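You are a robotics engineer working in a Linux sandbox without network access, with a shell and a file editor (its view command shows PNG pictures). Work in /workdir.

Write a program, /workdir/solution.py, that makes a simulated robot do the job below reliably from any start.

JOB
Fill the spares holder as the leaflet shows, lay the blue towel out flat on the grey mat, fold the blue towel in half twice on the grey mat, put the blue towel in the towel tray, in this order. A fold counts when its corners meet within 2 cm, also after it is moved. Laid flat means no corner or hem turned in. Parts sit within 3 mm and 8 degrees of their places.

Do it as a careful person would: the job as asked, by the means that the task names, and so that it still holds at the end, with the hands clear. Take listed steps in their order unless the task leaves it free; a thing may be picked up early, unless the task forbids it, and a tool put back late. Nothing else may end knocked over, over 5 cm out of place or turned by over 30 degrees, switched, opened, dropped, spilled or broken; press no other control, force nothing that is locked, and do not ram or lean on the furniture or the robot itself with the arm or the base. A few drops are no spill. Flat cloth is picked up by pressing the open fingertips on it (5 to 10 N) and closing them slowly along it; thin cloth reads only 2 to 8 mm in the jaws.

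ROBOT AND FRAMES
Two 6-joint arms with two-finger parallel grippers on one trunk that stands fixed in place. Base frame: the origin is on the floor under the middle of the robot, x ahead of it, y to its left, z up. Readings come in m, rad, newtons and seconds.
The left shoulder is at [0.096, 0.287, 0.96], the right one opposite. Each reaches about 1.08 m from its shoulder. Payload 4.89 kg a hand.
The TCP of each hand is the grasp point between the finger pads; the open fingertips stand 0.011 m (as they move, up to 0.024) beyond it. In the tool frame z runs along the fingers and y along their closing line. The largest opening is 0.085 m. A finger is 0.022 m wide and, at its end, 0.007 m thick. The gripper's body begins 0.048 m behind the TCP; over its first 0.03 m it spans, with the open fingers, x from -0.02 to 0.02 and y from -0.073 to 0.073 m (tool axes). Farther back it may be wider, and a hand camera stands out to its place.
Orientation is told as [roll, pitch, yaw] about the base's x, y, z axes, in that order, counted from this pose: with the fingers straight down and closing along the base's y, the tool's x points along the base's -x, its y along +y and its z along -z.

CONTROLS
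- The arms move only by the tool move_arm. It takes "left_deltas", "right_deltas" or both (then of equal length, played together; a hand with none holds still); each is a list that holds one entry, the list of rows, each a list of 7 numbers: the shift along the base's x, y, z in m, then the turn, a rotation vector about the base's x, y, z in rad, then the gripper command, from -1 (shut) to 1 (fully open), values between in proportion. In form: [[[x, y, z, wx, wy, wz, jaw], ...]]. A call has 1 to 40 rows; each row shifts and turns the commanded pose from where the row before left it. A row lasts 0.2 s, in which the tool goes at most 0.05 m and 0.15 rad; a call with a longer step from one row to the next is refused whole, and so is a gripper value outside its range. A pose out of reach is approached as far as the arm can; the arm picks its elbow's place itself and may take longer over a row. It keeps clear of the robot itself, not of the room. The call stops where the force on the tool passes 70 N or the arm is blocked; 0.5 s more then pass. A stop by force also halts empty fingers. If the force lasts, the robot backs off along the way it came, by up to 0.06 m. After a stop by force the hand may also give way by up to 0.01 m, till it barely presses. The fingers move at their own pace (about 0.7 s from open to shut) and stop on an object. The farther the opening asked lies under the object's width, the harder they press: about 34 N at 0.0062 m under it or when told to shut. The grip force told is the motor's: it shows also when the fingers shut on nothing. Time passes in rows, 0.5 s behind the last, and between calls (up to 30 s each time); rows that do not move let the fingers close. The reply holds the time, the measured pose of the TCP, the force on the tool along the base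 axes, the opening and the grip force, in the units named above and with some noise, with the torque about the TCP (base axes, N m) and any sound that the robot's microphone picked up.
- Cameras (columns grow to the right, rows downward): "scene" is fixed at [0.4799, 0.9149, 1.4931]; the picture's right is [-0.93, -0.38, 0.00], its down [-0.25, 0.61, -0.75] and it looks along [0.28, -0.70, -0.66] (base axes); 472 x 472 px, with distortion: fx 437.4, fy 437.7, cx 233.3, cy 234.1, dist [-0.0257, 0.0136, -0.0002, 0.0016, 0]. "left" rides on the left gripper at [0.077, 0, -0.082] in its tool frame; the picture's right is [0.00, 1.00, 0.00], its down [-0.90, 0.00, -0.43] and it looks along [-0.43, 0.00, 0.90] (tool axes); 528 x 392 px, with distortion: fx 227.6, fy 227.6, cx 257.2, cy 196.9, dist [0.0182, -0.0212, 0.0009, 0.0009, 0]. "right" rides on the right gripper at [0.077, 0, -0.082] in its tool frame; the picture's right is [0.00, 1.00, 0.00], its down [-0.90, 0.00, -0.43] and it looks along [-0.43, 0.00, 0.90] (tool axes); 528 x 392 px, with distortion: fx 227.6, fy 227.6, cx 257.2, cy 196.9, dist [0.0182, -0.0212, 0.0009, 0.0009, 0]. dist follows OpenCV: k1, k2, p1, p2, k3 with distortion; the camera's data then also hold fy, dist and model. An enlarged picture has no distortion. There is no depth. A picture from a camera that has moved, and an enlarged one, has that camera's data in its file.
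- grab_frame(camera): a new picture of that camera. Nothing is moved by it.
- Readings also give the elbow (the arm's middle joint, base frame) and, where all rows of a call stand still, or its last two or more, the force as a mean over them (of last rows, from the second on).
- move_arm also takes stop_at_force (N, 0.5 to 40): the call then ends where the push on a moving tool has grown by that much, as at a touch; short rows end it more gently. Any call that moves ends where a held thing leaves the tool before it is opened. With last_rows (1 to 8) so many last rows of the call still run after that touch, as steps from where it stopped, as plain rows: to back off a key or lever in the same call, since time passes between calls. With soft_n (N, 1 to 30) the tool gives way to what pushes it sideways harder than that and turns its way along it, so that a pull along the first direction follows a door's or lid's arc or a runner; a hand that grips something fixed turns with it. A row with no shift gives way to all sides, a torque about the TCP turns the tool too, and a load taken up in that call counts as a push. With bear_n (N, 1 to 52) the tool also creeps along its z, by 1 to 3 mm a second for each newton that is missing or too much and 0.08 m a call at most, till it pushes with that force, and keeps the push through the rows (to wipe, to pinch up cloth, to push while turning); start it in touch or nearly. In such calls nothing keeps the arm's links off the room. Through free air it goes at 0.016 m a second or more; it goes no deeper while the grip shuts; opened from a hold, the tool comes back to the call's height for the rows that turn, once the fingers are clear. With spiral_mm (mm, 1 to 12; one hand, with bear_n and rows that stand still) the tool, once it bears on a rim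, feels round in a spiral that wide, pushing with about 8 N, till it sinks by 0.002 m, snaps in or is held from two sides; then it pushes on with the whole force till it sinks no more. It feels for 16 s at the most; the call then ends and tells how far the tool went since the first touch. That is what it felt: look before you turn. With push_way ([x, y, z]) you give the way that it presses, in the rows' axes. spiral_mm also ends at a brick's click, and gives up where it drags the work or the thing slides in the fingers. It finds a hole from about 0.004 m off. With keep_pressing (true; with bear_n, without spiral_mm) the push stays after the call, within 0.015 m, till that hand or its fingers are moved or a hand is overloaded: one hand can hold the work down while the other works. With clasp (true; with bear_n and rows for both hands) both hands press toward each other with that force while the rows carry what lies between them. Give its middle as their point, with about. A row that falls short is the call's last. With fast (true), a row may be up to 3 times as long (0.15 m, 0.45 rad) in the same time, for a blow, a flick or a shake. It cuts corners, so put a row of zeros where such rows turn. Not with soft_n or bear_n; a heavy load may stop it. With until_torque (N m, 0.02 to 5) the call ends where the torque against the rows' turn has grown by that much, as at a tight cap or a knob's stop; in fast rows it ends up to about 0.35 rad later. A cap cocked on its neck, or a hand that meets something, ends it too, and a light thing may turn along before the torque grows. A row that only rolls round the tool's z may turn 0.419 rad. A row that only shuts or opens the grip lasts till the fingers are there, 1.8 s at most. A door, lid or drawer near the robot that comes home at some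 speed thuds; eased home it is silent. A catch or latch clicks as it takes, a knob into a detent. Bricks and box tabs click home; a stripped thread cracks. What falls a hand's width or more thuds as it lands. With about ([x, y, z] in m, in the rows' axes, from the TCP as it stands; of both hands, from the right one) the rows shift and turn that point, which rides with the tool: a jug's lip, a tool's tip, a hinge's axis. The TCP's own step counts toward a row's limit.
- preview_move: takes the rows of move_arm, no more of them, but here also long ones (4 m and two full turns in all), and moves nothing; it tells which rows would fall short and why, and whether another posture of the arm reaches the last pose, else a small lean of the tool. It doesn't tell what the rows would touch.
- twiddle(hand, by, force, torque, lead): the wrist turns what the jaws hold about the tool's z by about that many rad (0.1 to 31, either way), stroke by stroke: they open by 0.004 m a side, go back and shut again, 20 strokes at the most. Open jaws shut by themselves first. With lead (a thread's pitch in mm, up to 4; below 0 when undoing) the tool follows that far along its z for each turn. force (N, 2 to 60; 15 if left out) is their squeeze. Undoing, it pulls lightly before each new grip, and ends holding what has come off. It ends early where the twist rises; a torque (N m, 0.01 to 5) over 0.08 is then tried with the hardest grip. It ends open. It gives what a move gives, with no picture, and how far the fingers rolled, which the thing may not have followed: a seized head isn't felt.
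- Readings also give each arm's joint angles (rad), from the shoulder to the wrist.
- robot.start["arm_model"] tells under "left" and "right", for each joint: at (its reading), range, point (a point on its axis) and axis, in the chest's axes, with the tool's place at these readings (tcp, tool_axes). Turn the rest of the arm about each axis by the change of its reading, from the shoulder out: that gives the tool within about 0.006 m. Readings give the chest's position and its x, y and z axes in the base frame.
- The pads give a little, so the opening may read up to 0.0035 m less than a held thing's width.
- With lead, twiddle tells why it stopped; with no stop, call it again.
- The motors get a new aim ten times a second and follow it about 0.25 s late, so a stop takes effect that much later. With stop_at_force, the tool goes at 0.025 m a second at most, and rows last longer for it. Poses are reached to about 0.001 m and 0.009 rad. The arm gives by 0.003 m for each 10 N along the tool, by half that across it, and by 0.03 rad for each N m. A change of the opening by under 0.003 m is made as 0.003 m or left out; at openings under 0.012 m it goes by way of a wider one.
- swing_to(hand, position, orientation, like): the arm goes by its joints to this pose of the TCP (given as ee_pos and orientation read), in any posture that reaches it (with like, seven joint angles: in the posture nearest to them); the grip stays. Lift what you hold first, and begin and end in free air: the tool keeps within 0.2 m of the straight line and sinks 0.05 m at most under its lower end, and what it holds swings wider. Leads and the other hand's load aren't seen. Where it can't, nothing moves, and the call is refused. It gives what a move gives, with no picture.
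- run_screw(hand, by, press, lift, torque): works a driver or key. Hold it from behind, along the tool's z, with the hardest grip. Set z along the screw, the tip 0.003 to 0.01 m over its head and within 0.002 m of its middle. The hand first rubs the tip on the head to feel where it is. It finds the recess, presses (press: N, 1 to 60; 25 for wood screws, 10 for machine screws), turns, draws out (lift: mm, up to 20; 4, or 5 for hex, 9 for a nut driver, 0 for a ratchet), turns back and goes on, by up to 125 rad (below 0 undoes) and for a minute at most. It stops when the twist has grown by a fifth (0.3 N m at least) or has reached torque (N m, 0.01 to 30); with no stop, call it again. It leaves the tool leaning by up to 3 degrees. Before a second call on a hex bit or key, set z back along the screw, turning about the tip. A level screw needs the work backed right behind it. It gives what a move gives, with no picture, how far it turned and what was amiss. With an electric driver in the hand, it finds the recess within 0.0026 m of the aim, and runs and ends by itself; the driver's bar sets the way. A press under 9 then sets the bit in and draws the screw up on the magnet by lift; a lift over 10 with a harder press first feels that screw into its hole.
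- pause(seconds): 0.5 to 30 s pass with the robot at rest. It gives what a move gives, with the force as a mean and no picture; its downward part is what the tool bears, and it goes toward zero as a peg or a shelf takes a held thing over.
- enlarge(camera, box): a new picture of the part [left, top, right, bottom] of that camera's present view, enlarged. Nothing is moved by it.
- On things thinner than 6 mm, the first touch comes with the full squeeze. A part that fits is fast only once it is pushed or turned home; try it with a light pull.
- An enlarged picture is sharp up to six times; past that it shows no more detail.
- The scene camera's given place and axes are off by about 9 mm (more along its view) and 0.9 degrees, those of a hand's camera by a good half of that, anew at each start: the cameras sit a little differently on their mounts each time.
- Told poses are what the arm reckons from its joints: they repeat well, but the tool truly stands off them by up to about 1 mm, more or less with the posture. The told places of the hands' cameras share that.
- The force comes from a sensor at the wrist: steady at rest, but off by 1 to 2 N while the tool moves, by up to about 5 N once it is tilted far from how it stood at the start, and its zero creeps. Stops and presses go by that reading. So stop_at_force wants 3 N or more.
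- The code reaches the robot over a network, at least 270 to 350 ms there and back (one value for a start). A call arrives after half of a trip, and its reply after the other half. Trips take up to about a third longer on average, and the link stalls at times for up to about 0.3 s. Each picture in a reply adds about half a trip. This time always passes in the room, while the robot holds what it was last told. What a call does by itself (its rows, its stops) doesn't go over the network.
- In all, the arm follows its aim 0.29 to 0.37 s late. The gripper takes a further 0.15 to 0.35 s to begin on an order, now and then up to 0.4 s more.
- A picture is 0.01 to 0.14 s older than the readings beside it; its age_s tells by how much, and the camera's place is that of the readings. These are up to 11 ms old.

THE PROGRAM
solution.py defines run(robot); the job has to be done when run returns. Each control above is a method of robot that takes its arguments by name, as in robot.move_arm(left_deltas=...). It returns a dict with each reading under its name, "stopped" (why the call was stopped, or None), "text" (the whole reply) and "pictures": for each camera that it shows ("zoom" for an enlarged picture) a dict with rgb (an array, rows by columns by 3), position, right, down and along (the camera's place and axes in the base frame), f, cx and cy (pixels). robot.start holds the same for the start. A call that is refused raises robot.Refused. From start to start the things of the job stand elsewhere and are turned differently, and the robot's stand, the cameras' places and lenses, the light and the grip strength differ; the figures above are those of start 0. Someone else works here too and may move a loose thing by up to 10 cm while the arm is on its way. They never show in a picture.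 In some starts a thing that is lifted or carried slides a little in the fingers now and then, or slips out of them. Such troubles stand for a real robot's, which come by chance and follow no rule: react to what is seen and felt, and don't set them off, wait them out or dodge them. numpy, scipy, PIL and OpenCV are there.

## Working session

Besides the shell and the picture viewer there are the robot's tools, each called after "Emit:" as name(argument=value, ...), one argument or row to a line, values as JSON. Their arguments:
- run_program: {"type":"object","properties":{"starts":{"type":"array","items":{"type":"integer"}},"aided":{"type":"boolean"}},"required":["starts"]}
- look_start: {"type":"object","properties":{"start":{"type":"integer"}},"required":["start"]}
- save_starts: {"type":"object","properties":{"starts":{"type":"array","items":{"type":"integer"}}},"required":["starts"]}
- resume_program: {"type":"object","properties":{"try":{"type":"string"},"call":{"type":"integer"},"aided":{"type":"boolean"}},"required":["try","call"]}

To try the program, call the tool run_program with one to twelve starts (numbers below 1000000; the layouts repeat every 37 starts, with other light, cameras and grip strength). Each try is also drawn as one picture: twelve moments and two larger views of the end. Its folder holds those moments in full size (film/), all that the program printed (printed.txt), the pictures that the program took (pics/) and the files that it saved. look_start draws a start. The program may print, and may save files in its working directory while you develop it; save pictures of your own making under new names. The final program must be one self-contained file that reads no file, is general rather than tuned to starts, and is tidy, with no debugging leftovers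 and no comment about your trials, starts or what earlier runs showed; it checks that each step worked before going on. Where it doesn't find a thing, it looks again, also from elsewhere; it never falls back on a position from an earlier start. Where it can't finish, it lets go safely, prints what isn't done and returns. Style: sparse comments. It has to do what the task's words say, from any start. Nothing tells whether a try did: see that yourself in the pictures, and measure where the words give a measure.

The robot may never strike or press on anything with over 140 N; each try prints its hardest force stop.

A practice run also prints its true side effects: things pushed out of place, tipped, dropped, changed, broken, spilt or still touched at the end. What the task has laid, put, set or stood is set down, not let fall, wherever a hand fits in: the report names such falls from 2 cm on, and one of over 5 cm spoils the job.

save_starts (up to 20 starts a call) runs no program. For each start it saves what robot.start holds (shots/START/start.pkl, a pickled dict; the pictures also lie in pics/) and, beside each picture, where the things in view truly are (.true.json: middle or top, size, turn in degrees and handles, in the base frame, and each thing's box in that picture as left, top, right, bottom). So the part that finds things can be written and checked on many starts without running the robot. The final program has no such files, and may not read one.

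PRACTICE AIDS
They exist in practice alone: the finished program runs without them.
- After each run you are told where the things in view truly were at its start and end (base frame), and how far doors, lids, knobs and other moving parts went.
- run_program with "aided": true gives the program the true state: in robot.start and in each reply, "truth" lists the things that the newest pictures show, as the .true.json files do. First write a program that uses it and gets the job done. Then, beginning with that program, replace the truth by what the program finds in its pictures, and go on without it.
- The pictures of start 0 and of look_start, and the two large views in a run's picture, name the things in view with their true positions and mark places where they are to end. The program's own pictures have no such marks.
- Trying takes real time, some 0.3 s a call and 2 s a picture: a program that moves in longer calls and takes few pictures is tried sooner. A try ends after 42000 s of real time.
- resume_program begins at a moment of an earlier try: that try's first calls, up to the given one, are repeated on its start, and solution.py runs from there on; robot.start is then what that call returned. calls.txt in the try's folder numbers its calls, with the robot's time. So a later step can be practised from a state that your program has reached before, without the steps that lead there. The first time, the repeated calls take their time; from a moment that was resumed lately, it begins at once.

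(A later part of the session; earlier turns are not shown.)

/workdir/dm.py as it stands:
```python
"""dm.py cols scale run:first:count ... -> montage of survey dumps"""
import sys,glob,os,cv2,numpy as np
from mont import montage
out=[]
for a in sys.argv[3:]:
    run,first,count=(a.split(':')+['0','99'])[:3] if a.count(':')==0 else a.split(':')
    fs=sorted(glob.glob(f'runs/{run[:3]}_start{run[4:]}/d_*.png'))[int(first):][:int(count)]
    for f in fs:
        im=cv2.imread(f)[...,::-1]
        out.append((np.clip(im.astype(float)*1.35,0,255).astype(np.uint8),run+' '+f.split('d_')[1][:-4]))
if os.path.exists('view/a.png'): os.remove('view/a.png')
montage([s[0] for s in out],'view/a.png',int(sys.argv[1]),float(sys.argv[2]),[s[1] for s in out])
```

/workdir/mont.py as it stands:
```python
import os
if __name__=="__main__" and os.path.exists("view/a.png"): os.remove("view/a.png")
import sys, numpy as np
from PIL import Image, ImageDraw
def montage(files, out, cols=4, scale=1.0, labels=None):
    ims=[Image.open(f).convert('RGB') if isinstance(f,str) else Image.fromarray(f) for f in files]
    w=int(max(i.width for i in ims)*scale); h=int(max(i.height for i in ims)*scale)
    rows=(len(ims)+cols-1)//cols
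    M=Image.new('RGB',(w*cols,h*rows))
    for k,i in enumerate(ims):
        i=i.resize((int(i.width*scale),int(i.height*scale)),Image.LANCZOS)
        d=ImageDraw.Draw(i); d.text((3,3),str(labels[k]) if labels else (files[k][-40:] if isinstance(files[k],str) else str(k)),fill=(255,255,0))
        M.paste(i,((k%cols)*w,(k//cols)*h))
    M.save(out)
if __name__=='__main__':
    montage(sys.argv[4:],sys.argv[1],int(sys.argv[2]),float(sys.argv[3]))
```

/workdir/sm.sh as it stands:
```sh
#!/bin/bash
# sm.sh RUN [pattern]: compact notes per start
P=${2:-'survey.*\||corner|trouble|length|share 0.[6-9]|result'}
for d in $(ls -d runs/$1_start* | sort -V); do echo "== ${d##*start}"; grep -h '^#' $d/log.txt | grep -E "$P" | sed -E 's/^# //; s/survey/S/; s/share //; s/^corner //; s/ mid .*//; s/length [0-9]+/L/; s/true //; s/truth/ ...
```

Emit:
run_program(
  starts=[1,2,3,4,5,6,7,16,17,18,20,21],
  aided=true,
)

```text
start 1: the program ran to its end; ended at 813 s after 368 calls; force stops 0; side effects: none; picture: runs/027_start1/film.png
truly, at the start (base frame, m): wide torch cup middle [0.852, 0.4, 0.764], turned 67.0 degrees; wide torch cup middle [0.722, 0.393, 0.764], turned 57.0 degrees; gas lens middle [0.736, 0.456, 0.762], turned 146.0 degrees; gas lens middle [0.787, 0.414, 0.762], turned -144.0 degrees; gas lens middle [0.733, 0.592, 0.762], turned -129.0 degrees; small torch cup middle [0.798, 0.487, 0.763], turned -155.0 degrees; small torch cup middle [0.705, 0.335, 0.763], turned -107.0 degrees; small torch cup middle [0.808, 0.338, 0.763], turned -169.0 degrees; torch back cap middle [0.764, 0.343, 0.761], turned 23.0 degrees; torch back cap middle [0.684, 0.545, 0.761], turned 102.0 degrees; blue towel middle [0.762, -0.237, 0.755],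 its own corners [[0.732, -0.249, 0.741], [0.699, -0.292, 0.762], [0.716, -0.276, 0.753], [0.849, -0.139, 0.741]], 28% lying open; grey mat top [0.871, 0.1, 0.744], turned -90.0 degrees; towel tray top [1.021, -0.245, 0.744], turned -90.0 degrees
truly, at the end (base frame, m): wide torch cup middle [0.946, 0.523, 0.769], turned 76.0 degrees; wide torch cup middle [0.946, 0.475, 0.769], turned 112.0 degrees; gas lens middle [0.946, 0.429, 0.767], turned 150.0 degrees; gas lens middle [0.945, 0.388, 0.767], turned -142.0 degrees; gas lens middle [0.946, 0.345, 0.767], turned 52.0 degrees; small torch cup middle [0.897, 0.478, 0.769], turned -156.0 degrees; small torch cup middle [0.898, 0.523, 0.769], turned -92.0 degrees; small torch cup middle [0.898, 0.435, 0.769], turned -161.0 degrees; torch back cap middle [0.898, 0.39, 0.766], turned 28.0 degrees; torch back cap middle [0.898, 0.346, 0.766], turned 72.0 degrees; blue towel middle [0.788, 0.093, 0.752], its own corners [[0.722, 0.219, 0.745], [0.706, -0.054, 0.745], [0.752, 0.067, 0.755], [0.842, 0.224, 0.747]], 46% lying open; grey mat top [0.871, 0.1, 0.744], turned -90.0 degrees; towel tray top [1.021, -0.245, 0.744], turned -90.0 degrees
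holder: the gas lens slipped from the fingers
towel: the towel is no longer where it lay
the towel is not laid flat

start 2: the program ran to its end; ended at 803 s after 348 calls; force stops 0; side effects: shop towel is still touched; picture: runs/027_start2/film.png
truly, at the start (base frame, m): wide torch cup middle [0.691, 0.378, 0.764], turned 5.0 degrees; wide torch cup middle [0.74, 0.31, 0.764], turned 121.0 degrees; gas lens middle [0.687, 0.176, 0.762], turned -89.0 degrees; gas lens middle [0.745, 0.41, 0.762], turned 42.0 degrees; gas lens middle [0.811, 0.25, 0.762], turned -147.0 degrees; small torch cup middle [0.686, 0.48, 0.763], turned 91.0 degrees; small torch cup middle [0.704, 0.261, 0.763], turned 88.0 degrees; small torch cup middle [0.786, 0.367, 0.763], turned -111.0 degrees; torch back cap middle [0.65, 0.194, 0.761], turned -32.0 degrees; torch back cap middle [0.757, 0.25, 0.761], turned -45.0 degrees; blue towel middle [0.702, -0.398, 0.757], its own corners [[0.681, -0.404, 0.741], [0.647, -0.457, 0.762], [0.685, -0.388, 0.776], [0.777, -0.312, 0.741]], 26% lying open; grey mat top [0.821, -0.05, 0.744], turned -90.0 degrees; towel tray top [0.973, -0.377, 0.744], turned -89.0 degrees; towel tray middle [0.973, -0.377, 0.755], turned -89.0 degrees
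truly, at the end (base frame, m): wide torch cup middle [0.896, 0.325, 0.769], turned -45.0 degrees; wide torch cup middle [0.896, 0.372, 0.769], turned 127.0 degrees; gas lens middle [0.896, 0.196, 0.767], turned -68.0 degrees; gas lens middle [0.896, 0.279, 0.767], turned 49.0 degrees; gas lens middle [0.895, 0.238, 0.767], turned -133.0 degrees; small torch cup middle [0.848, 0.329, 0.769], turned 79.0 degrees; small torch cup middle [0.846, 0.372, 0.769], turned 99.0 degrees; small torch cup middle [0.848, 0.284, 0.769], turned -105.0 degrees; torch back cap middle [0.847, 0.195, 0.766], turned -27.0 degrees; torch back cap middle [0.848, 0.24, 0.766], turned -44.0 degrees; blue towel middle [0.763, -0.032, 0.776], its own corners [[0.721, -0.166, 0.755], [0.683, -0.162, 0.747], [0.779, 0.109, 0.748], [0.78, 0.081, 0.778]], 39% lying open; grey mat top [0.821, -0.05, 0.744], turned -90.0 degrees; towel tray top [0.973, -0.377, 0.744], turned -89.0 degrees; towel tray middle [0.973, -0.377, 0.755], turned -89.0 degrees; leaflet middle [1.127, 0.179, 0.873], turned -89.0 degrees
the towel slipped from the right hand

start 3: the program ran to its end; ended at 733 s after 302 calls; force stops 0; side effects: none; picture: runs/027_start3/film.png
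truly, at the start (base frame, m): wide torch cup middle [0.662, 0.274, 0.764], turned -68.0 degrees; wide torch cup middle [0.731, 0.523, 0.764], turned 66.0 degrees; gas lens middle [0.725, 0.305, 0.762], turned 122.0 degrees; gas lens middle [0.61, 0.211, 0.762], turned -109.0 degrees; gas lens middle [0.658, 0.331, 0.762], turned 57.0 degrees; small torch cup middle [0.649, 0.453, 0.763], turned 165.0 degrees; small torch cup middle [0.769, 0.317, 0.763], turned -27.0 degrees; small torch cup middle [0.716, 0.444, 0.763], turned -19.0 degrees; torch back cap middle [0.707, 0.401, 0.761], turned -24.0 degrees; torch back cap middle [0.749, 0.372, 0.761], turned 107.0 degrees; blue towel middle [0.718, -0.394, 0.757], its own corners [[0.696, -0.399, 0.741], [0.7, -0.478, 0.745], [0.681, -0.431, 0.778], [0.807, -0.306, 0.741]], 28% lying open; grey mat top [0.821, 0.0, 0.744], turned -90.0 degrees; towel tray top [0.971, -0.345, 0.744], turned -90.0 degrees
truly, at the end (base frame, m): wide torch cup middle [0.895, 0.374, 0.769], turned -105.0 degrees; wide torch cup middle [0.894, 0.422, 0.769], turned 56.0 degrees; gas lens middle [0.896, 0.245, 0.767], turned 131.0 degrees; gas lens middle [0.895, 0.287, 0.767], turned -94.0 degrees; gas lens middle [0.896, 0.33, 0.767], turned 56.0 degrees; small torch cup middle [0.848, 0.378, 0.769], turned 159.0 degrees; small torch cup middle [0.847, 0.422, 0.769], turned -17.0 degrees; small torch cup middle [0.848, 0.335, 0.769], turned -17.0 degrees; torch back cap middle [0.848, 0.29, 0.766], turned -31.0 degrees; torch back cap middle [0.848, 0.246, 0.766], turned 99.0 degrees; blue towel middle [0.944, -0.323, 0.75], its own corners [[0.872, -0.244, 0.746], [0.867, -0.244, 0.753], [0.894, -0.251, 0.754], [0.902, -0.264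, 0.747]], 26% lying open; grey mat top [0.821, 0.0, 0.744], turned -90.0 degrees; towel tray top [0.971, -0.345, 0.744], turned -90.0 degrees; towel tray middle [0.971, -0.345, 0.755], turned -90.0 degrees
towel: the towel is no longer where it lay

start 4: the program ran to its end; ended at 898 s after 392 calls; force stops 0; side effects: shop towel is still touched; picture: runs/027_start4/film.png
truly, at the start (base frame, m): wide torch cup middle [0.666, 0.243, 0.764], turned 11.0 degrees; wide torch cup middle [0.87, 0.546, 0.764], turned 82.0 degrees; gas lens middle [0.678, 0.339, 0.762], turned -170.0 degrees; gas lens middle [0.681, 0.422, 0.762], turned -151.0 degrees; gas lens middle [0.725, 0.438, 0.762], turned 9.0 degrees; small torch cup middle [0.653, 0.298, 0.763], turned 95.0 degrees; small torch cup middle [0.714, 0.496, 0.763], turned 55.0 degrees; small torch cup middle [0.658, 0.498, 0.763], turned -164.0 degrees; torch back cap middle [0.777, 0.415, 0.761], turned -69.0 degrees; torch back cap middle [0.811, 0.258, 0.761], turned 119.0 degrees; blue towel middle [0.748, -0.35, 0.76], its own corners [[0.714, -0.356, 0.741], [0.72, -0.44, 0.763], [0.685, -0.37, 0.773], [0.824, -0.25, 0.741]], 24% lying open; grey mat top [0.821, 0.0, 0.744], turned -90.0 degrees
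truly, at the end (base frame, m): wide torch cup middle [0.895, 0.422, 0.769], turned 33.0 degrees; wide torch cup middle [0.896, 0.374, 0.769], turned 22.0 degrees; gas lens middle [0.895, 0.245, 0.767], turned 177.0 degrees; gas lens middle [0.895, 0.329, 0.767], turned -157.0 degrees; gas lens middle [0.895, 0.288, 0.767], turned -1.0 degrees; small torch cup middle [0.848, 0.422, 0.769], turned 106.0 degrees; small torch cup middle [0.848, 0.335, 0.769], turned 43.0 degrees; small torch cup middle [0.847, 0.378, 0.769], turned -173.0 degrees; torch back cap middle [0.848, 0.289, 0.766], turned -77.0 degrees; torch back cap middle [0.848, 0.246, 0.766], turned 119.0 degrees; blue towel middle [0.748, 0.037, 0.805], its own corners [[0.665, -0.037, 0.745], [0.696, 0.091, 0.75], [0.698, 0.01, 0.765], [0.719, -0.022, 0.752]], 17% lying open; grey mat top [0.821, 0.0, 0.744], turned -90.0 degrees; towel tray top [0.971, -0.345, 0.744], turned -90.0 degrees; leaflet middle [1.153, 0.293, 0.873], turned -83.0 degrees
the towel slipped from the right hand

start 5: the program ran to its end; ended at 763 s after 320 calls; force stops 0; side effects: none; picture: runs/027_start5/film.png
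truly, at the start (base frame, m): wide torch cup middle [0.688, 0.378, 0.764], turned -140.0 degrees; wide torch cup middle [0.77, 0.372, 0.764], turned -141.0 degrees; gas lens middle [0.695, 0.294, 0.762], turned -126.0 degrees; gas lens middle [0.76, 0.29, 0.762], turned 47.0 degrees; gas lens middle [0.643, 0.293, 0.762], turned -179.0 degrees; small torch cup middle [0.713, 0.425, 0.763], turned -87.0 degrees; small torch cup middle [0.88, 0.569, 0.763], turned -69.0 degrees; small torch cup middle [0.681, 0.492, 0.763], turned 134.0 degrees; torch back cap middle [0.73, 0.52, 0.761], turned 12.0 degrees; torch back cap middle [0.774, 0.54, 0.761], turned 45.0 degrees; blue towel middle [0.727, -0.348, 0.756], its own corners [[0.704, -0.353, 0.741], [0.71, -0.423, 0.752], [0.696, -0.379, 0.766], [0.826, -0.274, 0.741]], 29% lying open; grey mat top [0.821, 0.05, 0.744], turned -90.0 degrees; towel tray top [0.971, -0.295, 0.744], turned -90.0 degrees
truly, at the end (base frame, m): wide torch cup middle [0.896, 0.425, 0.769], turned -76.0 degrees; wide torch cup middle [0.896, 0.473, 0.769], turned -133.0 degrees; gas lens middle [0.895, 0.296, 0.767], turned -120.0 degrees; gas lens middle [0.896, 0.379, 0.767], turned 61.0 degrees; gas lens middle [0.895, 0.337, 0.767], turned -159.0 degrees; small torch cup middle [0.848, 0.385, 0.769], turned -88.0 degrees; small torch cup middle [0.848, 0.473, 0.769], turned -75.0 degrees; small torch cup middle [0.848, 0.428, 0.769], turned 128.0 degrees; torch back cap middle [0.847, 0.339, 0.766], turned 6.0 degrees; torch back cap middle [0.847, 0.295, 0.766], turned 27.0 degrees; blue towel middle [0.759, 0.083, 0.752], its own corners [[0.923, -0.02, 0.745], [0.848, 0.18, 0.745], [0.675, 0.116, 0.745], [0.653, -0.062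, 0.745]], 69% lying open; grey mat top [0.821, 0.05, 0.744], turned -90.0 degrees; towel tray top [0.971, -0.295, 0.744], turned -90.0 degrees
the towel is not laid flat

start 6: the program ran to its end; ended at 925 s after 398 calls; force stops 0; side effects: none; picture: runs/027_start6/film.png
truly, at the start (base frame, m): wide torch cup middle [0.788, 0.308, 0.764], turned 91.0 degrees; wide torch cup middle [0.718, 0.379, 0.764], turned -155.0 degrees; gas lens middle [0.709, 0.324, 0.762], turned -46.0 degrees; gas lens middle [0.745, 0.456, 0.762], turned 60.0 degrees; gas lens middle [0.653, 0.358, 0.762], turned -138.0 degrees; small torch cup middle [0.661, 0.484, 0.763], turned 116.0 degrees; small torch cup middle [0.91, 0.536, 0.763], turned -67.0 degrees; small torch cup middle [0.744, 0.508, 0.763], turned -62.0 degrees; torch back cap middle [0.765, 0.417, 0.761], turned 82.0 degrees; torch back cap middle [0.828, 0.262, 0.761], turned -165.0 degrees; blue towel middle [0.714, -0.3, 0.757], its own corners [[0.696, -0.297, 0.741], [0.65, -0.346, 0.762], [0.658, -0.325, 0.76], [0.816, -0.24, 0.741]], 24% lying open; grey mat top [0.821, 0.05, 0.744], turned -90.0 degrees; towel tray top [0.971, -0.295, 0.744], turned -90.0 degrees
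truly, at the end (base frame, m): wide torch cup middle [0.896, 0.473, 0.769], turned 104.0 degrees; wide torch cup middle [0.896, 0.425, 0.769], turned -91.0 degrees; gas lens middle [0.895, 0.38, 0.767], turned -37.0 degrees; gas lens middle [0.895, 0.338, 0.767], turned 74.0 degrees; gas lens middle [0.895, 0.295, 0.767], turned -139.0 degrees; small torch cup middle [0.848, 0.384, 0.769], turned 109.0 degrees; small torch cup middle [0.847, 0.428, 0.769], turned -74.0 degrees; small torch cup middle [0.848, 0.472, 0.769], turned -64.0 degrees; torch back cap middle [0.847, 0.339, 0.766], turned 76.0 degrees; torch back cap middle [0.847, 0.295, 0.766], turned -162.0 degrees; blue towel middle [0.963, -0.254, 0.754], its own corners [[0.876, -0.214, 0.747], [0.878, -0.179, 0.772], [0.972, -0.144, 0.781], [0.885, -0.228, 0.759]], 32% lying open; grey mat top [0.821, 0.05, 0.744], turned -90.0 degrees; towel tray top [0.971, -0.295, 0.744], turned -90.0 degrees; towel tray middle [0.971, -0.295, 0.755], turned -90.0 degrees

start 7: the program ran to its end; ended at 666 s after 285 calls; force stops 0; side effects: none; picture: runs/027_start7/film.png
truly, at the start (base frame, m): wide torch cup middle [0.728, 0.294, 0.764], turned -89.0 degrees; wide torch cup middle [0.806, 0.317, 0.764], turned 99.0 degrees; gas lens middle [0.72, 0.523, 0.762], turned 103.0 degrees; gas lens middle [0.751, 0.427, 0.762], turned 38.0 degrees; gas lens middle [0.669, 0.302, 0.762], turned -34.0 degrees; small torch cup middle [0.951, 0.441, 0.763], turned 65.0 degrees; small torch cup middle [0.791, 0.407, 0.763], turned 179.0 degrees; small torch cup middle [0.675, 0.231, 0.763], turned -108.0 degrees; torch back cap middle [0.7, 0.479, 0.761], turned 96.0 degrees; torch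 back cap middle [0.729, 0.368, 0.761], turned 124.0 degrees; blue towel middle [0.71, -0.327, 0.757], its own corners [[0.69, -0.336, 0.741], [0.649, -0.386, 0.767], [0.698, -0.313, 0.778], [0.795, -0.24, 0.741]], 27% lying open; grey mat top [0.821, 0.0, 0.744], turned -90.0 degrees; towel tray top [0.971, -0.345, 0.744], turned -90.0 degrees
truly, at the end (base frame, m): wide torch cup middle [0.896, 0.423, 0.769], turned -78.0 degrees; wide torch cup middle [0.894, 0.374, 0.769], turned 55.0 degrees; gas lens middle [0.896, 0.329, 0.767], turned 93.0 degrees; gas lens middle [0.895, 0.287, 0.767], turned 34.0 degrees; gas lens middle [0.895, 0.246, 0.767], turned -24.0 degrees; small torch cup middle [0.848, 0.335, 0.769], turned 57.0 degrees; small torch cup middle [0.847, 0.422, 0.769], turned -179.0 degrees; small torch cup middle [0.847, 0.378, 0.769], turned -93.0 degrees; torch back cap middle [0.848, 0.246, 0.766], turned 79.0 degrees; torch back cap middle [0.847, 0.289, 0.766], turned 120.0 degrees; blue towel middle [0.964, -0.336, 0.75], its own corners [[0.888, -0.257, 0.747], [0.884, -0.262, 0.747], [0.9, -0.289, 0.752], [0.937, -0.287, 0.748]], 28% lying open; grey mat top [0.821, 0.0, 0.744], turned -90.0 degrees; towel tray top [0.971, -0.345, 0.744], turned -90.0 degrees; towel tray middle [0.971, -0.345, 0.755], turned -90.0 degrees

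start 16: the program ran to its end; ended at 869 s after 371 calls; force stops 0; side effects: none; picture: runs/027_start16/film.png
truly, at the start (base frame, m): wide torch cup middle [0.781, 0.445, 0.764], turned 85.0 degrees; wide torch cup middle [0.684, 0.306, 0.764], turned -172.0 degrees; gas lens middle [0.778, 0.565, 0.762], turned -39.0 degrees; gas lens middle [0.756, 0.318, 0.762], turned -107.0 degrees; gas lens middle [0.727, 0.424, 0.762], turned 158.0 degrees; small torch cup middle [0.683, 0.577, 0.763], turned -47.0 degrees; small torch cup middle [0.728, 0.547, 0.763], turned 83.0 degrees; small torch cup middle [0.716, 0.47, 0.763], turned -118.0 degrees; torch back cap middle [0.662, 0.393, 0.761], turned -68.0 degrees; torch back cap middle [0.8, 0.28, 0.761], turned 42.0 degrees; blue towel middle [0.72, -0.303, 0.758], its own corners [[0.692, -0.312, 0.741], [0.662, -0.36, 0.76], [0.663, -0.338, 0.76], [0.816, -0.223, 0.741]], 25% lying open; grey mat top [0.821, 0.05, 0.744], turned -90.0 degrees; towel tray top [0.973, -0.299, 0.744], turned -90.0 degrees
truly, at the end (base frame, m): wide torch cup middle [0.896, 0.473, 0.769], turned 86.0 degrees; wide torch cup middle [0.896, 0.425, 0.769], turned -101.0 degrees; gas lens middle [0.896, 0.379, 0.767], turned -50.0 degrees; gas lens middle [0.896, 0.337, 0.767], turned -100.0 degrees; gas lens middle [0.895, 0.295, 0.767], turned 159.0 degrees; small torch cup middle [0.848, 0.385, 0.769], turned -62.0 degrees; small torch cup middle [0.848, 0.472, 0.769], turned 79.0 degrees; small torch cup middle [0.848, 0.429, 0.769], turned -122.0 degrees; torch back cap middle [0.847, 0.295, 0.766], turned -74.0 degrees; torch back cap middle [0.848, 0.339, 0.766], turned 47.0 degrees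; blue towel middle [0.963, -0.292, 0.749], its own corners [[0.89, -0.211, 0.745], [0.883, -0.219, 0.745], [0.917, -0.222, 0.754], [0.917, -0.236, 0.747]], 27% lying open; grey mat top [0.821, 0.05, 0.744], turned -90.0 degrees; towel tray top [0.973, -0.299, 0.744], turned -90.0 degrees; towel tray middle [0.973, -0.299, 0.755], turned -90.0 degrees

start 17: the program ran to its end; ended at 548 s after 243 calls; force stops 0; side effects: none; picture: runs/027_start17/film.png
truly, at the start (base frame, m): wide torch cup middle [0.688, 0.443, 0.764], turned 124.0 degrees; wide torch cup middle [0.783, 0.268, 0.764], turned 78.0 degrees; gas lens middle [0.834, 0.564, 0.762], turned -132.0 degrees; gas lens middle [0.761, 0.474, 0.762], turned -177.0 degrees; gas lens middle [0.724, 0.327, 0.762], turned -40.0 degrees; small torch cup middle [0.722, 0.56, 0.763], turned 130.0 degrees; small torch cup middle [0.665, 0.297, 0.763], turned -129.0 degrees; small torch cup middle [0.639, 0.443, 0.763], turned -148.0 degrees; torch back cap middle [0.639, 0.347, 0.761], turned -104.0 degrees; torch back cap middle [0.673, 0.395, 0.761], turned 0.0 degrees; blue towel middle [0.747, -0.308, 0.756], its own corners [[0.726, -0.312, 0.741], [0.7, -0.376, 0.767], [0.698, -0.328, 0.767], [0.833, -0.218, 0.741]], 27% lying open; grey mat top [0.821, 0.05, 0.744], turned -90.0 degrees; towel tray top [0.971, -0.295, 0.744], turned -90.0 degrees
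truly, at the end (base frame, m): wide torch cup middle [0.896, 0.425, 0.769], turned -177.0 degrees; wide torch cup middle [0.896, 0.472, 0.769], turned 94.0 degrees; gas lens middle [0.895, 0.38, 0.767], turned -139.0 degrees; gas lens middle [0.798, 0.385, 0.751], turned 174.0 degrees; gas lens middle [0.896, 0.337, 0.767], turned -34.0 degrees; small torch cup middle [0.722, 0.56, 0.763], turned 130.0 degrees; small torch cup middle [0.665, 0.297, 0.763], turned -129.0 degrees; small torch cup middle [0.639, 0.443, 0.763], turned -148.0 degrees; torch back cap middle [0.639, 0.347, 0.761], turned -104.0 degrees; torch back cap middle [0.673, 0.395, 0.761], turned 0.0 degrees; blue towel middle [0.747, -0.308, 0.756], its own corners [[0.726, -0.312, 0.741], [0.7, -0.376, 0.767], [0.698, -0.328, 0.767], [0.833, -0.218, 0.741]], 27% lying open; grey mat top [0.821, 0.05, 0.744], turned -90.0 degrees; towel tray top [0.971, -0.295, 0.744], turned -90.0 degrees; leaflet middle [1.135, 0.346, 0.873], turned -90.0 degrees
holder: the gas lens slipped from the fingers
holder: the fingers met something beside the gas lens
holder: the fingers met something beside the gas lens
holder: the fingers met something beside the gas lens
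holder: the fingers met something beside the gas lens
holder: the fingers met something beside the gas lens
holder: the fingers met something beside the gas lens
holder: the fingers met something beside the gas lens
holder: the fingers met something beside the gas lens
holder: the fingers met something beside the gas lens
holder: the fingers met something beside the gas lens
holder: the fingers met something beside the gas lens
holder: the fingers met something beside the gas lens
holder: the fingers met something beside the gas lens
the spares holder is not filled

start 18: the program ran to its end; ended at 762 s after 337 calls; force stops 0; side effects: none; picture: runs/027_start18/film.png
truly, at the start (base frame, m): wide torch cup middle [0.674, 0.485, 0.764], turned -145.0 degrees; wide torch cup middle [0.606, 0.321, 0.764], turned 147.0 degrees; gas lens middle [0.686, 0.344, 0.762], turned 23.0 degrees; gas lens middle [0.777, 0.201, 0.762], turned -25.0 degrees; gas lens middle [0.656, 0.191, 0.762], turned -104.0 degrees; small torch cup middle [0.753, 0.288, 0.763], turned 136.0 degrees; small torch cup middle [0.703, 0.407, 0.763], turned 109.0 degrees; small torch cup middle [0.808, 0.278, 0.763], turned -111.0 degrees; torch back cap middle [0.699, 0.297, 0.761], turned -118.0 degrees; torch back cap middle [0.718, 0.191, 0.761], turned 96.0 degrees; blue towel middle [0.716, -0.389, 0.756], its own corners [[0.699, -0.394, 0.741], [0.661, -0.448, 0.758], [0.662, -0.453, 0.757], [0.831, -0.321, 0.741]], 29% lying open; grey mat top [0.821, -0.05, 0.744], turned -90.0 degrees; towel tray top [0.973, -0.394, 0.744], turned -90.0 degrees
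truly, at the end (base frame, m): wide torch cup middle [0.896, 0.373, 0.769], turned -154.0 degrees; wide torch cup middle [0.895, 0.324, 0.769], turned 102.0 degrees; gas lens middle [0.896, 0.195, 0.767], turned 27.0 degrees; gas lens middle [0.896, 0.279, 0.767], turned -5.0 degrees; gas lens middle [0.894, 0.238, 0.767], turned -78.0 degrees; small torch cup middle [0.848, 0.328, 0.769], turned 140.0 degrees; small torch cup middle [0.847, 0.372, 0.769], turned 105.0 degrees; small torch cup middle [0.847, 0.285, 0.769], turned -101.0 degrees; torch back cap middle [0.847, 0.196, 0.766], turned -123.0 degrees; torch back cap middle [0.848, 0.239, 0.766], turned 102.0 degrees; blue towel middle [0.83, -0.024, 0.748], its own corners [[0.693, 0.059, 0.747], [0.918, 0.04, 0.745], [0.962, -0.17, 0.745], [0.688, -0.152, 0.751]], 76% lying open; grey mat top [0.821, -0.05, 0.744], turned -90.0 degrees; towel tray top [0.973, -0.394, 0.744], turned -90.0 degrees
towel: the towel is no longer where it lay
the towel is not laid flat

start 20: the program ran to its end; ended at 806 s after 348 calls; force stops 0; side effects: none; picture: runs/027_start20/film.png
truly, at the start (base frame, m): wide torch cup middle [0.638, 0.366, 0.764], turned 152.0 degrees; wide torch cup middle [0.703, 0.414, 0.764], turned -145.0 degrees; gas lens middle [0.704, 0.285, 0.762], turned 129.0 degrees; gas lens middle [0.777, 0.282, 0.762], turned -64.0 degrees; gas lens middle [0.677, 0.468, 0.762], turned 13.0 degrees; small torch cup middle [0.736, 0.325, 0.763], turned -91.0 degrees; small torch cup middle [0.785, 0.361, 0.763], turned -48.0 degrees; small torch cup middle [0.754, 0.491, 0.763], turned 143.0 degrees; torch back cap middle [0.705, 0.359, 0.761], turned 96.0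 degrees; torch back cap middle [0.759, 0.552, 0.761], turned -43.0 degrees; blue towel middle [0.743, -0.352, 0.759], its own corners [[0.726, -0.353, 0.741], [0.707, -0.419, 0.766], [0.794, -0.369, 0.798], [0.827, -0.269, 0.741]], 28% lying open; grey mat top [0.821, 0.0, 0.744], turned -90.0 degrees; towel tray top [0.971, -0.345, 0.744], turned -90.0 degrees
truly, at the end (base frame, m): wide torch cup middle [0.894, 0.374, 0.769], turned 105.0 degrees; wide torch cup middle [0.896, 0.422, 0.769], turned -145.0 degrees; gas lens middle [0.896, 0.246, 0.767], turned 148.0 degrees; gas lens middle [0.896, 0.287, 0.767], turned -55.0 degrees; gas lens middle [0.894, 0.33, 0.767], turned 7.0 degrees; small torch cup middle [0.848, 0.379, 0.769], turned -84.0 degrees; small torch cup middle [0.848, 0.423, 0.769], turned -42.0 degrees; small torch cup middle [0.847, 0.334, 0.769], turned 131.0 degrees; torch back cap middle [0.848, 0.29, 0.766], turned 92.0 degrees; torch back cap middle [0.847, 0.245, 0.766], turned -65.0 degrees; blue towel middle [0.762, 0.011, 0.751], its own corners [[0.626, -0.114, 0.748], [0.858, -0.098, 0.753], [0.865, 0.149, 0.745], [0.661, 0.125, 0.748]], 76% lying open; grey mat top [0.821, 0.0, 0.744], turned -90.0 degrees; towel tray top [0.971, -0.345, 0.744], turned -90.0 degrees
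towel: the towel is no longer where it lay
towel: the hands would get in each other's way
the towel is not laid flat

start 21: the program ran to its end; ended at 766 s after 337 calls; force stops 0; side effects: none; picture: runs/027_start21/film.png
truly, at the start (base frame, m): wide torch cup middle [0.748, 0.244, 0.764], turned 128.0 degrees; wide torch cup middle [0.799, 0.507, 0.764], turned 34.0 degrees; gas lens middle [0.79, 0.398, 0.762], turned -19.0 degrees; gas lens middle [0.877, 0.536, 0.762], turned -142.0 degrees; gas lens middle [0.735, 0.381, 0.762], turned 97.0 degrees; small torch cup middle [0.812, 0.242, 0.763], turned -137.0 degrees; small torch cup middle [0.75, 0.422, 0.763], turned 81.0 degrees; small torch cup middle [0.834, 0.438, 0.763], turned 99.0 degrees; torch back cap middle [0.752, 0.309, 0.761], turned 174.0 degrees; torch back cap middle [0.69, 0.282, 0.761], turned 100.0 degrees; blue towel middle [0.748, -0.36, 0.758], its own corners [[0.73, -0.368, 0.741], [0.701, -0.421, 0.761], [0.704, -0.413, 0.761], [0.822, -0.277, 0.741]], 24% lying open; grey mat top [0.871, 0.0, 0.744], turned -90.0 degrees; towel tray top [1.021, -0.345, 0.744], turned -90.0 degrees
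truly, at the end (base frame, m): wide torch cup middle [0.945, 0.422, 0.769], turned 145.0 degrees; wide torch cup middle [0.945, 0.374, 0.769], turned -13.0 degrees; gas lens middle [0.945, 0.287, 0.767], turned -22.0 degrees; gas lens middle [0.946, 0.329, 0.767], turned -153.0 degrees; gas lens middle [0.945, 0.246, 0.767], turned 60.0 degrees; small torch cup middle [0.897, 0.422, 0.769], turned -123.0 degrees; small torch cup middle [0.898, 0.379, 0.769], turned 79.0 degrees; small torch cup middle [0.897, 0.334, 0.769], turned 94.0 degrees; torch back cap middle [0.898, 0.289, 0.766], turned 174.0 degrees; torch back cap middle [0.897, 0.245, 0.766], turned 101.0 degrees; blue towel middle [1.009, -0.321, 0.75], its own corners [[0.931, -0.269, 0.757], [0.98, -0.25, 0.757], [0.928, -0.259, 0.745], [0.933, -0.243, 0.747]], 27% lying open; grey mat top [0.871, 0.0, 0.744], turned -90.0 degrees; towel tray top [1.021, -0.345, 0.744], turned -90.0 degrees; towel tray middle [1.021, -0.345, 0.755], turned -90.0 degrees
holder: the wide cup is no longer where it was
```

```bash
cd /workdir && ./sm.sh 027 'survey|trouble|result|better|edge|overhang|box|span' | cut -c1-130
```

```text
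== 1
trouble 73 the gas lens slipped from the fingers
S 192 0.303 t 0.28
S 203 0.477 t 0.47
span 216 0.33 1.0
S 223 0.570 t 0.5
span 234 0.2039 3.2
S 241 0.887 t 0.88 | -1/11 z3 | 10/44 z1 | 0/3 z3 | 5/4 z1 [253 261 276 283] skew 15
span 259 0.1843 2.9
S 266 0.963 t 0.96 | 1/3 z2 | 4/2 z1 | 5/4 z3 | -0/4 z1 [247 311 277 308] skew 12
better 266 l
span 283 0.1839 2.6
S 292 0.763 t 0.78
span 304 0.2011 1.2
S 311 0.968 t 0.98 | 5/2 z1 | 3/3 z3 | 6/4 z1 | 1/6 z2 [305 273 315 260] skew 12
better 311 l
span 324 0.2151 1.6
S 333 0.812 t 0.83 | 6/3 z1 | 3/1 z1 | 9/89 z-107 | 3/6 z-3 [300 273 342 110] skew -48
span 345 0.1748 2.6
S 352 0.984 t 0.97 | 22/26 z1 | 5/3 z1 | 1/2 z1 | 5/3 z3 [279 310 271 309] skew -9
better 352 r
trouble 361 the towel is no longer where it lay
S 368 0.463 t 0.46
trouble end the towel is not laid flat
== 2
S 137 0.246 t 0.26
S 148 0.357 t 0.37
span 159 0.3098 0.9
S 166 0.534 t 0.5
span 179 0.2194 3.5
S 186 0.982 t 0.96 | 3/2 z1 | 9/15 z1 | 27/47 z1 | 9/22 z1 [262 308 277 306] skew 15
span 201 0.1679 3.5
S 208 0.928 t 0.92 | 3/1 z1 | 6/3 z1 | 6/6 z1 | -5/24 z1 [212 315 279 314] skew 37
S 218 0.702 t 0.69
span 232 0.3565 1.5
S 239 0.637 t 0.59
span 250 0.2078 1.3
S 257 0.848 t 0.83 | 10/10 z2 | 8/11 z1 | 27/39 z1 | 14/26 z1 [259 255 280 322] skew 23
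span 273 0.1779 1.05
S 280 0.955 t 0.94 | 21/18 z1 | 6/4 z1 | 6/7 z1 | 15/21 z1 [268 317 280 301] skew 14
better 280 l
span 294 0.1714 1.5
S 303 0.798 t 0.81
span 318 0.2171 2.5
S 325 0.984 t 0.97 | 4/3 z1 | 9/6 z1 | 4/4 z5 | 5/19 z8 [310 275 317 262] skew 6
S 340 0.523 t 0.52
result fold1 340 gaps [17, 31, 288, 302, 303, 318] [[24, -12, 8], [-3, 3, 3], [-1, 0, 7], [2, -16, 4]]
box [150. 323.] 0.523
trouble end the towel slipped from the r hand
== 3
S 137 0.273 t 0.28
S 148 0.206 t 0.46
trouble 155 the towel is no longer where it lay
S 159 0.239 t 0.47
S 170 0.354 t 0.4
span 184 0.3527 1.25
S 191 0.541 t 0.5
span 198 0.2072 1.6
S 205 0.962 t 0.95 | 6/8 z5 | 30/48 z6 | 14/23 z1 | 1/2 z1 [271 313 275 300] skew -3
span 220 0.1871 0.9
S 227 0.974 t 0.96 | 2/5 z6 | 7/4 z1 | 6/5 z1 | 5/5 z1 [265 315 278 303] skew 20
S 242 0.508 t 0.5
result fold1 242 gaps [4, 5, 266, 269, 270, 273] [[-2, -2, 1], [-2, 2, 1], [-4, -1, 2], [0, 2, 4]]
box [164. 279.] 0.508
span 255 0.172 1.9
S 262 0.483 t 0.46
result overhang 262 gaps [23, 64, 232, 235, 269, 271] [[1, -3, -14], [-1, 5, -6], [22, 5, -3], [46, 35, 11]]
box [162. 279.] 0.483
overhang 262 25.0 [158.   -6.5]
edge 266 stopped in row 6 (r hand): the force on the tool changed by as much as was asked; the commanded pose now lies on the row'
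S 287 0.279 t 0.27
result fold2 287 gaps [11, 14, 24, 37, 45, 59] [[11, 1, 1], [-3, 1, 1], [21, 3, 4], [54, -13, 3]]
box [141. 180.] 0.279
result tray 302 gaps [9, 17, 24, 28, 36, 41] [[-98, 102, 2], [-103, 102, 9], [-76, 95, 10], [-68, 82, 3]]
== 4
S 137 0.278 t 0.24
S 148 0.523 t 0.54
span 166 0.3728 0.9
S 173 0.458 t 0.43
span 181 0.2167 0.85
S 188 0.644 t 0.63
S 198 0.406 t 0.39
span 207 0.2942 0.85
S 214 0.582 t 0.54
span 226 0.2129 2.8
S 233 0.888 t 0.86 | 2/27 z1 | 31/53 z1 | 6/6 z2 | 5/9 z8 [252 253 281 311] skew -55
span 245 0.1553 2.4
S 252 0.938 t 0.91 | 1/39 z1 | 9/6 z1 | 5/6 z2 | 3/2 z3 [234 308 281 318] skew -24
better 252 r
span 267 0.1691 2.6
S 276 0.776 t 0.76
span 289 0.2178 1.1
S 296 0.929 t 0.9 | 4/2 z3 | 15/15 z7 | 1/21 z1 | 6/18 z1 [301 273 286 273] skew 2
better 296 l
span 309 0.2039 3.3
S 318 0.793 t 0.79
span 332 0.1838 1.4
S 339 0.988 t 0.96 | 19/22 z1 | 5/3 z1 | 11/14 z9 | -6/8 z9 [268 318 280 304] skew 13
S 354 0.543 t 0.52
result fold1 354 gaps [38, 45, 246, 266, 269, 284] [[-2, 0, 1], [38, 22, 6], [-2, 2, 1], [31, -18, 8]]
box [172. 295.] 0.543
span 371 0.1951 2.5
S 378 0.483 t 0.46
result overhang 378 gaps [21, 63, 254, 266, 267, 281] [[5, 2, -47], [0, 3, 2], [15, -11, 2], [33, -16, 7]]
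box [155. 291.] 0.483
overhang 378 21.0 [150.9  -8.8]
edge 382 stopped in row 8 (r hand): the force on the tool changed by as much as was asked; the commanded pose now lies on the row'
trouble end the towel slipped from the r hand
== 5
S 137 0.282 t 0.29
S 148 0.514 t 0.51
span 163 0.3609 1.15
S 170 0.670 t 0.62
span 182 0.2164 1.0
S 189 0.801 t 0.79 | -4/80 z1 | 9/29 z1 | 5/7 z1 | 3/15 z1 [170 254 288 294] skew -35
span 202 0.1633 0.85
S 209 0.905 t 0.89 | 5/46 z1 | 4/1 z1 | 4/4 z1 | -2/10 z6 [198 316 279 296] skew 13
S 219 0.637 t 0.64
span 233 0.3575 1.6
S 240 0.629 t 0.58
span 251 0.2057 2.4
S 258 0.927 t 0.91 | 3/18 z1 | 12/43 z1 | 4/2 z1 | 10/18 z1 [251 266 277 318] skew -1
span 269 0.1562 2.2
S 276 0.940 t 0.93 | 16/21 z2 | 4/4 z1 | 4/2 z1 | 8/4 z1 [242 307 278 319] skew 1
S 286 0.628 t 0.63
span 299 0.3444 1.05
S 306 0.655 t 0.61
span 313 0.2052 2.6
S 320 0.718 t 0.69
trouble end the towel is not laid flat
== 6
S 137 0.248 t 0.24
S 148 0.434 t 0.45
span 159 0.3046 0.9
S 166 0.596 t 0.56
span 177 0.2086 0.9
S 184 0.945 t 0.93 | -4/2 z9 | 11/52 z1 | 28/26 z1 | -10/13 z2 [247 275 283 311] skew 51
span 200 0.1486 3.1
S 207 0.902 t 0.9 | -3/5 z10 | 5/4 z1 | 7/6 z5 | -2/41 z2 [206 306 277 303] skew 35
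S 217 0.496 t 0.52
span 231 0.351 1.15
S 238 0.631 t 0.59
span 249 0.208 1.2
S 256 0.846 t 0.84 | -3/6 z3 | 32/68 z1 | 5/3 z4 | 4/2 z1 [253 287 274 287] skew 3
span 270 0.1695 2.8
S 277 0.960 t 0.96 | 2/3 z6 | 5/3 z1 | 6/4 z4 | 4/3 z1 [276 303 278 311] skew 8
better 277 l
span 290 0.1842 1.6
S 299 0.762 t 0.77
span 313 0.2023 2.4
S 320 0.944 t 0.94 | 4/1 z2 | 5/4 z4 | 5/2 z1 | -14/33 z1 [278 273 318 261] skew 29
S 335 0.528 t 0.53
result fold1 335 gaps [20, 36, 295, 313, 314, 331] [[31, -20, 1], [0, -2, 1], [0, 3, 1], [-4, -15, 8]]
box [155. 329.] 0.528
span 351 0.2203 1.4
S 358 0.443 t 0.43
result overhang 358 gaps [47, 61, 264, 289, 307, 334] [[1, -4, -4], [-1, 27, -57], [3, 5, -7], [15, -40, 0]]
box [139. 327.] 0.443
overhang 358 20.0 [123.   -1.5]
edge 362 stopped in row 7 (l hand): the force on the tool changed by as much as was asked; the commanded pose now lies on the row'
S 383 0.327 t 0.33
result fold2 383 gaps [17, 17, 34, 100, 116, 132] [[-17, -24, 6], [-5, -13, 1], [78, 43, 1], [-27, -37, 12]]
box [160. 236.] 0.327
result tray 398 gaps [21, 43, 51, 101, 123, 124] [[-92, 80, 3], [-90, 115, 28], [4, 150, 37], [-83, 66, 15]]
== 7
S 137 0.257 t 0.27
S 148 0.420 t 0.42
span 161 0.3422 1.0
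S 168 0.528 t 0.48
span 179 0.2041 3.2
S 186 0.866 t 0.86 | 3/12 z2 | 21/47 z1 | 3/2 z1 | 13/12 z1 [257 268 263 297] skew -5
span 203 0.183 1.0
S 210 0.985 t 0.98 | -2/3 z10 | 4/2 z1 | 4/4 z1 | 3/0 z2 [275 311 279 307] skew 9
S 225 0.511 t 0.51
result fold1 225 gaps [2, 7, 271, 271, 276, 276] [[-1, -1, 1], [1, 5, 1], [-4, 0, 1], [-2, -1, 3]]
box [164. 278.] 0.511
span 238 0.1678 1.8
S 245 0.449 t 0.43
result overhang 245 gaps [14, 32, 266, 268, 270, 273] [[3, -4, -26], [0, 3, -31], [-2, 1, -17], [21, -7, 0]]
box [152. 282.] 0.449
overhang 245 17.0 [148.    8.2]
edge 249 stopped in row 7 (r hand): the force on the tool changed by as much as was asked; the commanded pose now lies on the row'
S 270 0.255 t 0.25
result fold2 270 gaps [12, 19, 20, 47, 53, 62] [[10, 5, 4], [-1, 1, 1], [10, -13, 11], [57, -17, 13]]
box [146. 166.] 0.255
result tray 285 gaps [6, 32, 35, 37, 57, 59] [[-78, 93, 3], [-82, 88, 3], [-66, 61, 8], [-29, 63, 4]]
== 16
S 137 0.260 t 0.25
S 148 0.459 t 0.46
span 163 0.3358 0.95
S 170 0.717 t 0.68
span 182 0.2159 1.25
S 189 0.913 t 0.9 | 6/13 z1 | 6/15 z1 | 12/9 z1 | 1/3 z1 [271 245 263 310] skew -23
span 203 0.1842 1.05
S 210 0.983 t 0.96 | 6/18 z14 | 5/2 z1 | 4/4 z1 | 6/5 z1 [277 302 276 312] skew 8
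better 210 r
span 223 0.1835 1.6
S 232 0.793 t 0.8
span 245 0.2145 2.8
S 252 0.962 t 0.94 | 4/1 z3 | 3/2 z4 | 5/4 z1 | 0/14 z1 [277 274 316 276] skew 33
better 252 l
span 268 0.1559 4.9
S 277 0.696 t 0.71
span 288 0.1706 1.3
S 295 0.992 t 0.99 | -1/1 z8 | 6/4 z1 | 5/4 z1 | 8/6 z3 [277 314 277 315] skew -15
S 310 0.519 t 0.51
result fold1 310 gaps [3, 8, 270, 270, 277, 277] [[-1, -2, 1], [1, 1, 1], [-2, 1, 2], [3, 5, 3]]
box [164. 281.] 0.519
span 324 0.1775 1.5
S 331 0.467 t 0.44
result overhang 331 gaps [17, 18, 267, 271, 272, 277] [[3, -3, -16], [1, 8, -14], [14, 12, -3], [14, 2, -3]]
box [155. 279.] 0.467
overhang 331 18.0 [150.    4.6]
edge 335 stopped in row 8 (l hand): the force on the tool changed by as much as was asked; the commanded pose now lies on the row'
S 356 0.252 t 0.26
result fold2 356 gaps [8, 26, 27, 28, 31, 43] [[-1, 1, 1], [26, 9, 1], [28, 10, 9], [39, -14, 3]]
box [144. 170.] 0.252
result tray 371 gaps [11, 16, 31, 35, 37, 38] [[-80, 85, 1], [-87, 77, 1], [-53, 74, 10], [-53, 60, 3]]
== 17
trouble 73 the gas lens slipped from the fingers
trouble 86 the fingers met something beside the gas lens
trouble 99 the fingers met something beside the gas lens
trouble 112 the fingers met something beside the gas lens
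trouble 125 the fingers met something beside the gas lens
trouble 138 the fingers met something beside the gas lens
trouble 151 the fingers met something beside the gas lens
trouble 164 the fingers met something beside the gas lens
trouble 177 the fingers met something beside the gas lens
trouble 190 the fingers met something beside the gas lens
trouble 203 the fingers met something beside the gas lens
trouble 216 the fingers met something beside the gas lens
trouble 229 the fingers met something beside the gas lens
trouble 242 the fingers met something beside the gas lens
trouble end the spares holder is not filled
== 18
S 137 0.286 t 0.29
S 148 0.336 t 0.41
trouble 155 the towel is no longer where it lay
S 159 0.393 t 0.43
S 170 0.432 t 0.43
S 185 0.417 t 0.42
span 200 0.352 1.6
S 207 0.596 t 0.57
span 223 0.2482 1.1
S 230 0.939 t 0.93 | 13/8 z1 | 2/1 z9 | 16/15 z1 | 5/7 z10 [313 273 301 263] skew 11
span 241 0.2023 0.85
S 248 0.906 t 0.9 | 11/19 z1 | 2/1 z4 | 8/7 z8 | 8/7 z1 [265 267 317 265] skew 26
better 248 l
span 267 0.1651 2.2
S 276 0.600 t 0.61
span 289 0.1888 2.3
S 296 0.795 t 0.78
better 296 r
span 311 0.1652 1.2
S 320 0.694 t 0.69
span 330 0.1655 2.6
S 337 0.782 t 0.76
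trouble end the towel is not laid flat
== 20
S 137 0.181 t 0.28
S 148 0.510 t 0.5
span 159 0.312 1.15
S 166 0.586 t 0.55
span 173 0.2032 3.6
S 180 0.946 t 0.95 | 14/13 z1 | 5/9 z4 | -1/4 z2 | 5/5 z1 [259 290 275 306] skew -12
span 194 0.1704 1.1
S 201 0.919 t 0.91 | -20/17 z1 | 3/2 z3 | 2/1 z2 | 4/1 z1 [219 311 275 310] skew -27
better 201 l
trouble 210 the towel is no longer where it lay
S 217 0.492 t 0.49
S 227 0.587 t 0.59
S 242 0.662 t 0.64
span 254 0.3292 0.9
S 261 0.574 t 0.54
trouble 261 the hands would get in each other's way
S 268 0.338 t 0.34
S 278 0.420 t 0.42
S 299 0.494 t 0.49
S 314 0.528 t 0.54
span 326 0.3323 0.95
S 333 0.572 t 0.56
span 341 0.2165 0.95
S 348 0.762 t 0.76
trouble end the towel is not laid flat
== 21
trouble 29 the wide cup is no longer where it was
S 148 0.257 t 0.24
S 159 0.465 t 0.48
span 173 0.337 0.85
S 180 0.548 t 0.5
span 191 0.206 2.2
S 198 0.907 t 0.91 | 8/13 z1 | 6/5 z1 | 20/18 z1 | 5/3 z1 [261 278 279 300] skew -13
span 214 0.1838 3.2
S 221 0.954 t 0.95 | 17/21 z1 | 3/2 z1 | 5/5 z3 | 4/1 z1 [257 309 277 312] skew -8
better 221 r
span 231 0.1415 4.2
S 240 0.703 t 0.71
span 253 0.2156 2.2
S 260 0.998 t 0.99 | 6/12 z1 | 7/12 z20 | 1/2 z1 | 4/2 z4 [315 269 312 274] skew -2
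S 275 0.517 t 0.51
result fold1 275 gaps [6, 14, 304, 307, 311, 313] [[-2, -1, 8], [2, -8, 20], [-3, 0, 6], [0, -2, 1]]
box [143. 322.] 0.517
span 290 0.2159 1.05
S 297 0.486 t 0.48
result overhang 297 gaps [11, 20, 294, 295, 311, 313] [[-1, 6, -6], [8, 4, 0], [-5, 14, -4], [2, -4, -10]]
box [143. 320.] 0.486
overhang 297 25.0 [135.    2.2]
edge 301 stopped in row 7 (r hand): the force on the tool changed by as much as was asked; the commanded pose now lies on the row'
S 322 0.266 t 0.26
result fold2 322 gaps [18, 20, 34, 44, 53, 70] [[-16, -30, 8], [40, 12, 12], [-3, -17, 1], [-2, 1, 3]]
box [156. 169.] 0.266
result tray 337 gaps [16, 17, 28, 49, 53, 54] [[-85, 69, 13], [-36, 88, 13], [-88, 79, 1], [-83, 95, 3]]
```

```bash
cd /workdir
python3 dm.py 5 0.6 027_2:3:2 027_5:3:2 027_5:7:2 027_6:3:2 027_6:8:3 027_20:3:2 027_1:3:2
```

```text
(no output)
```

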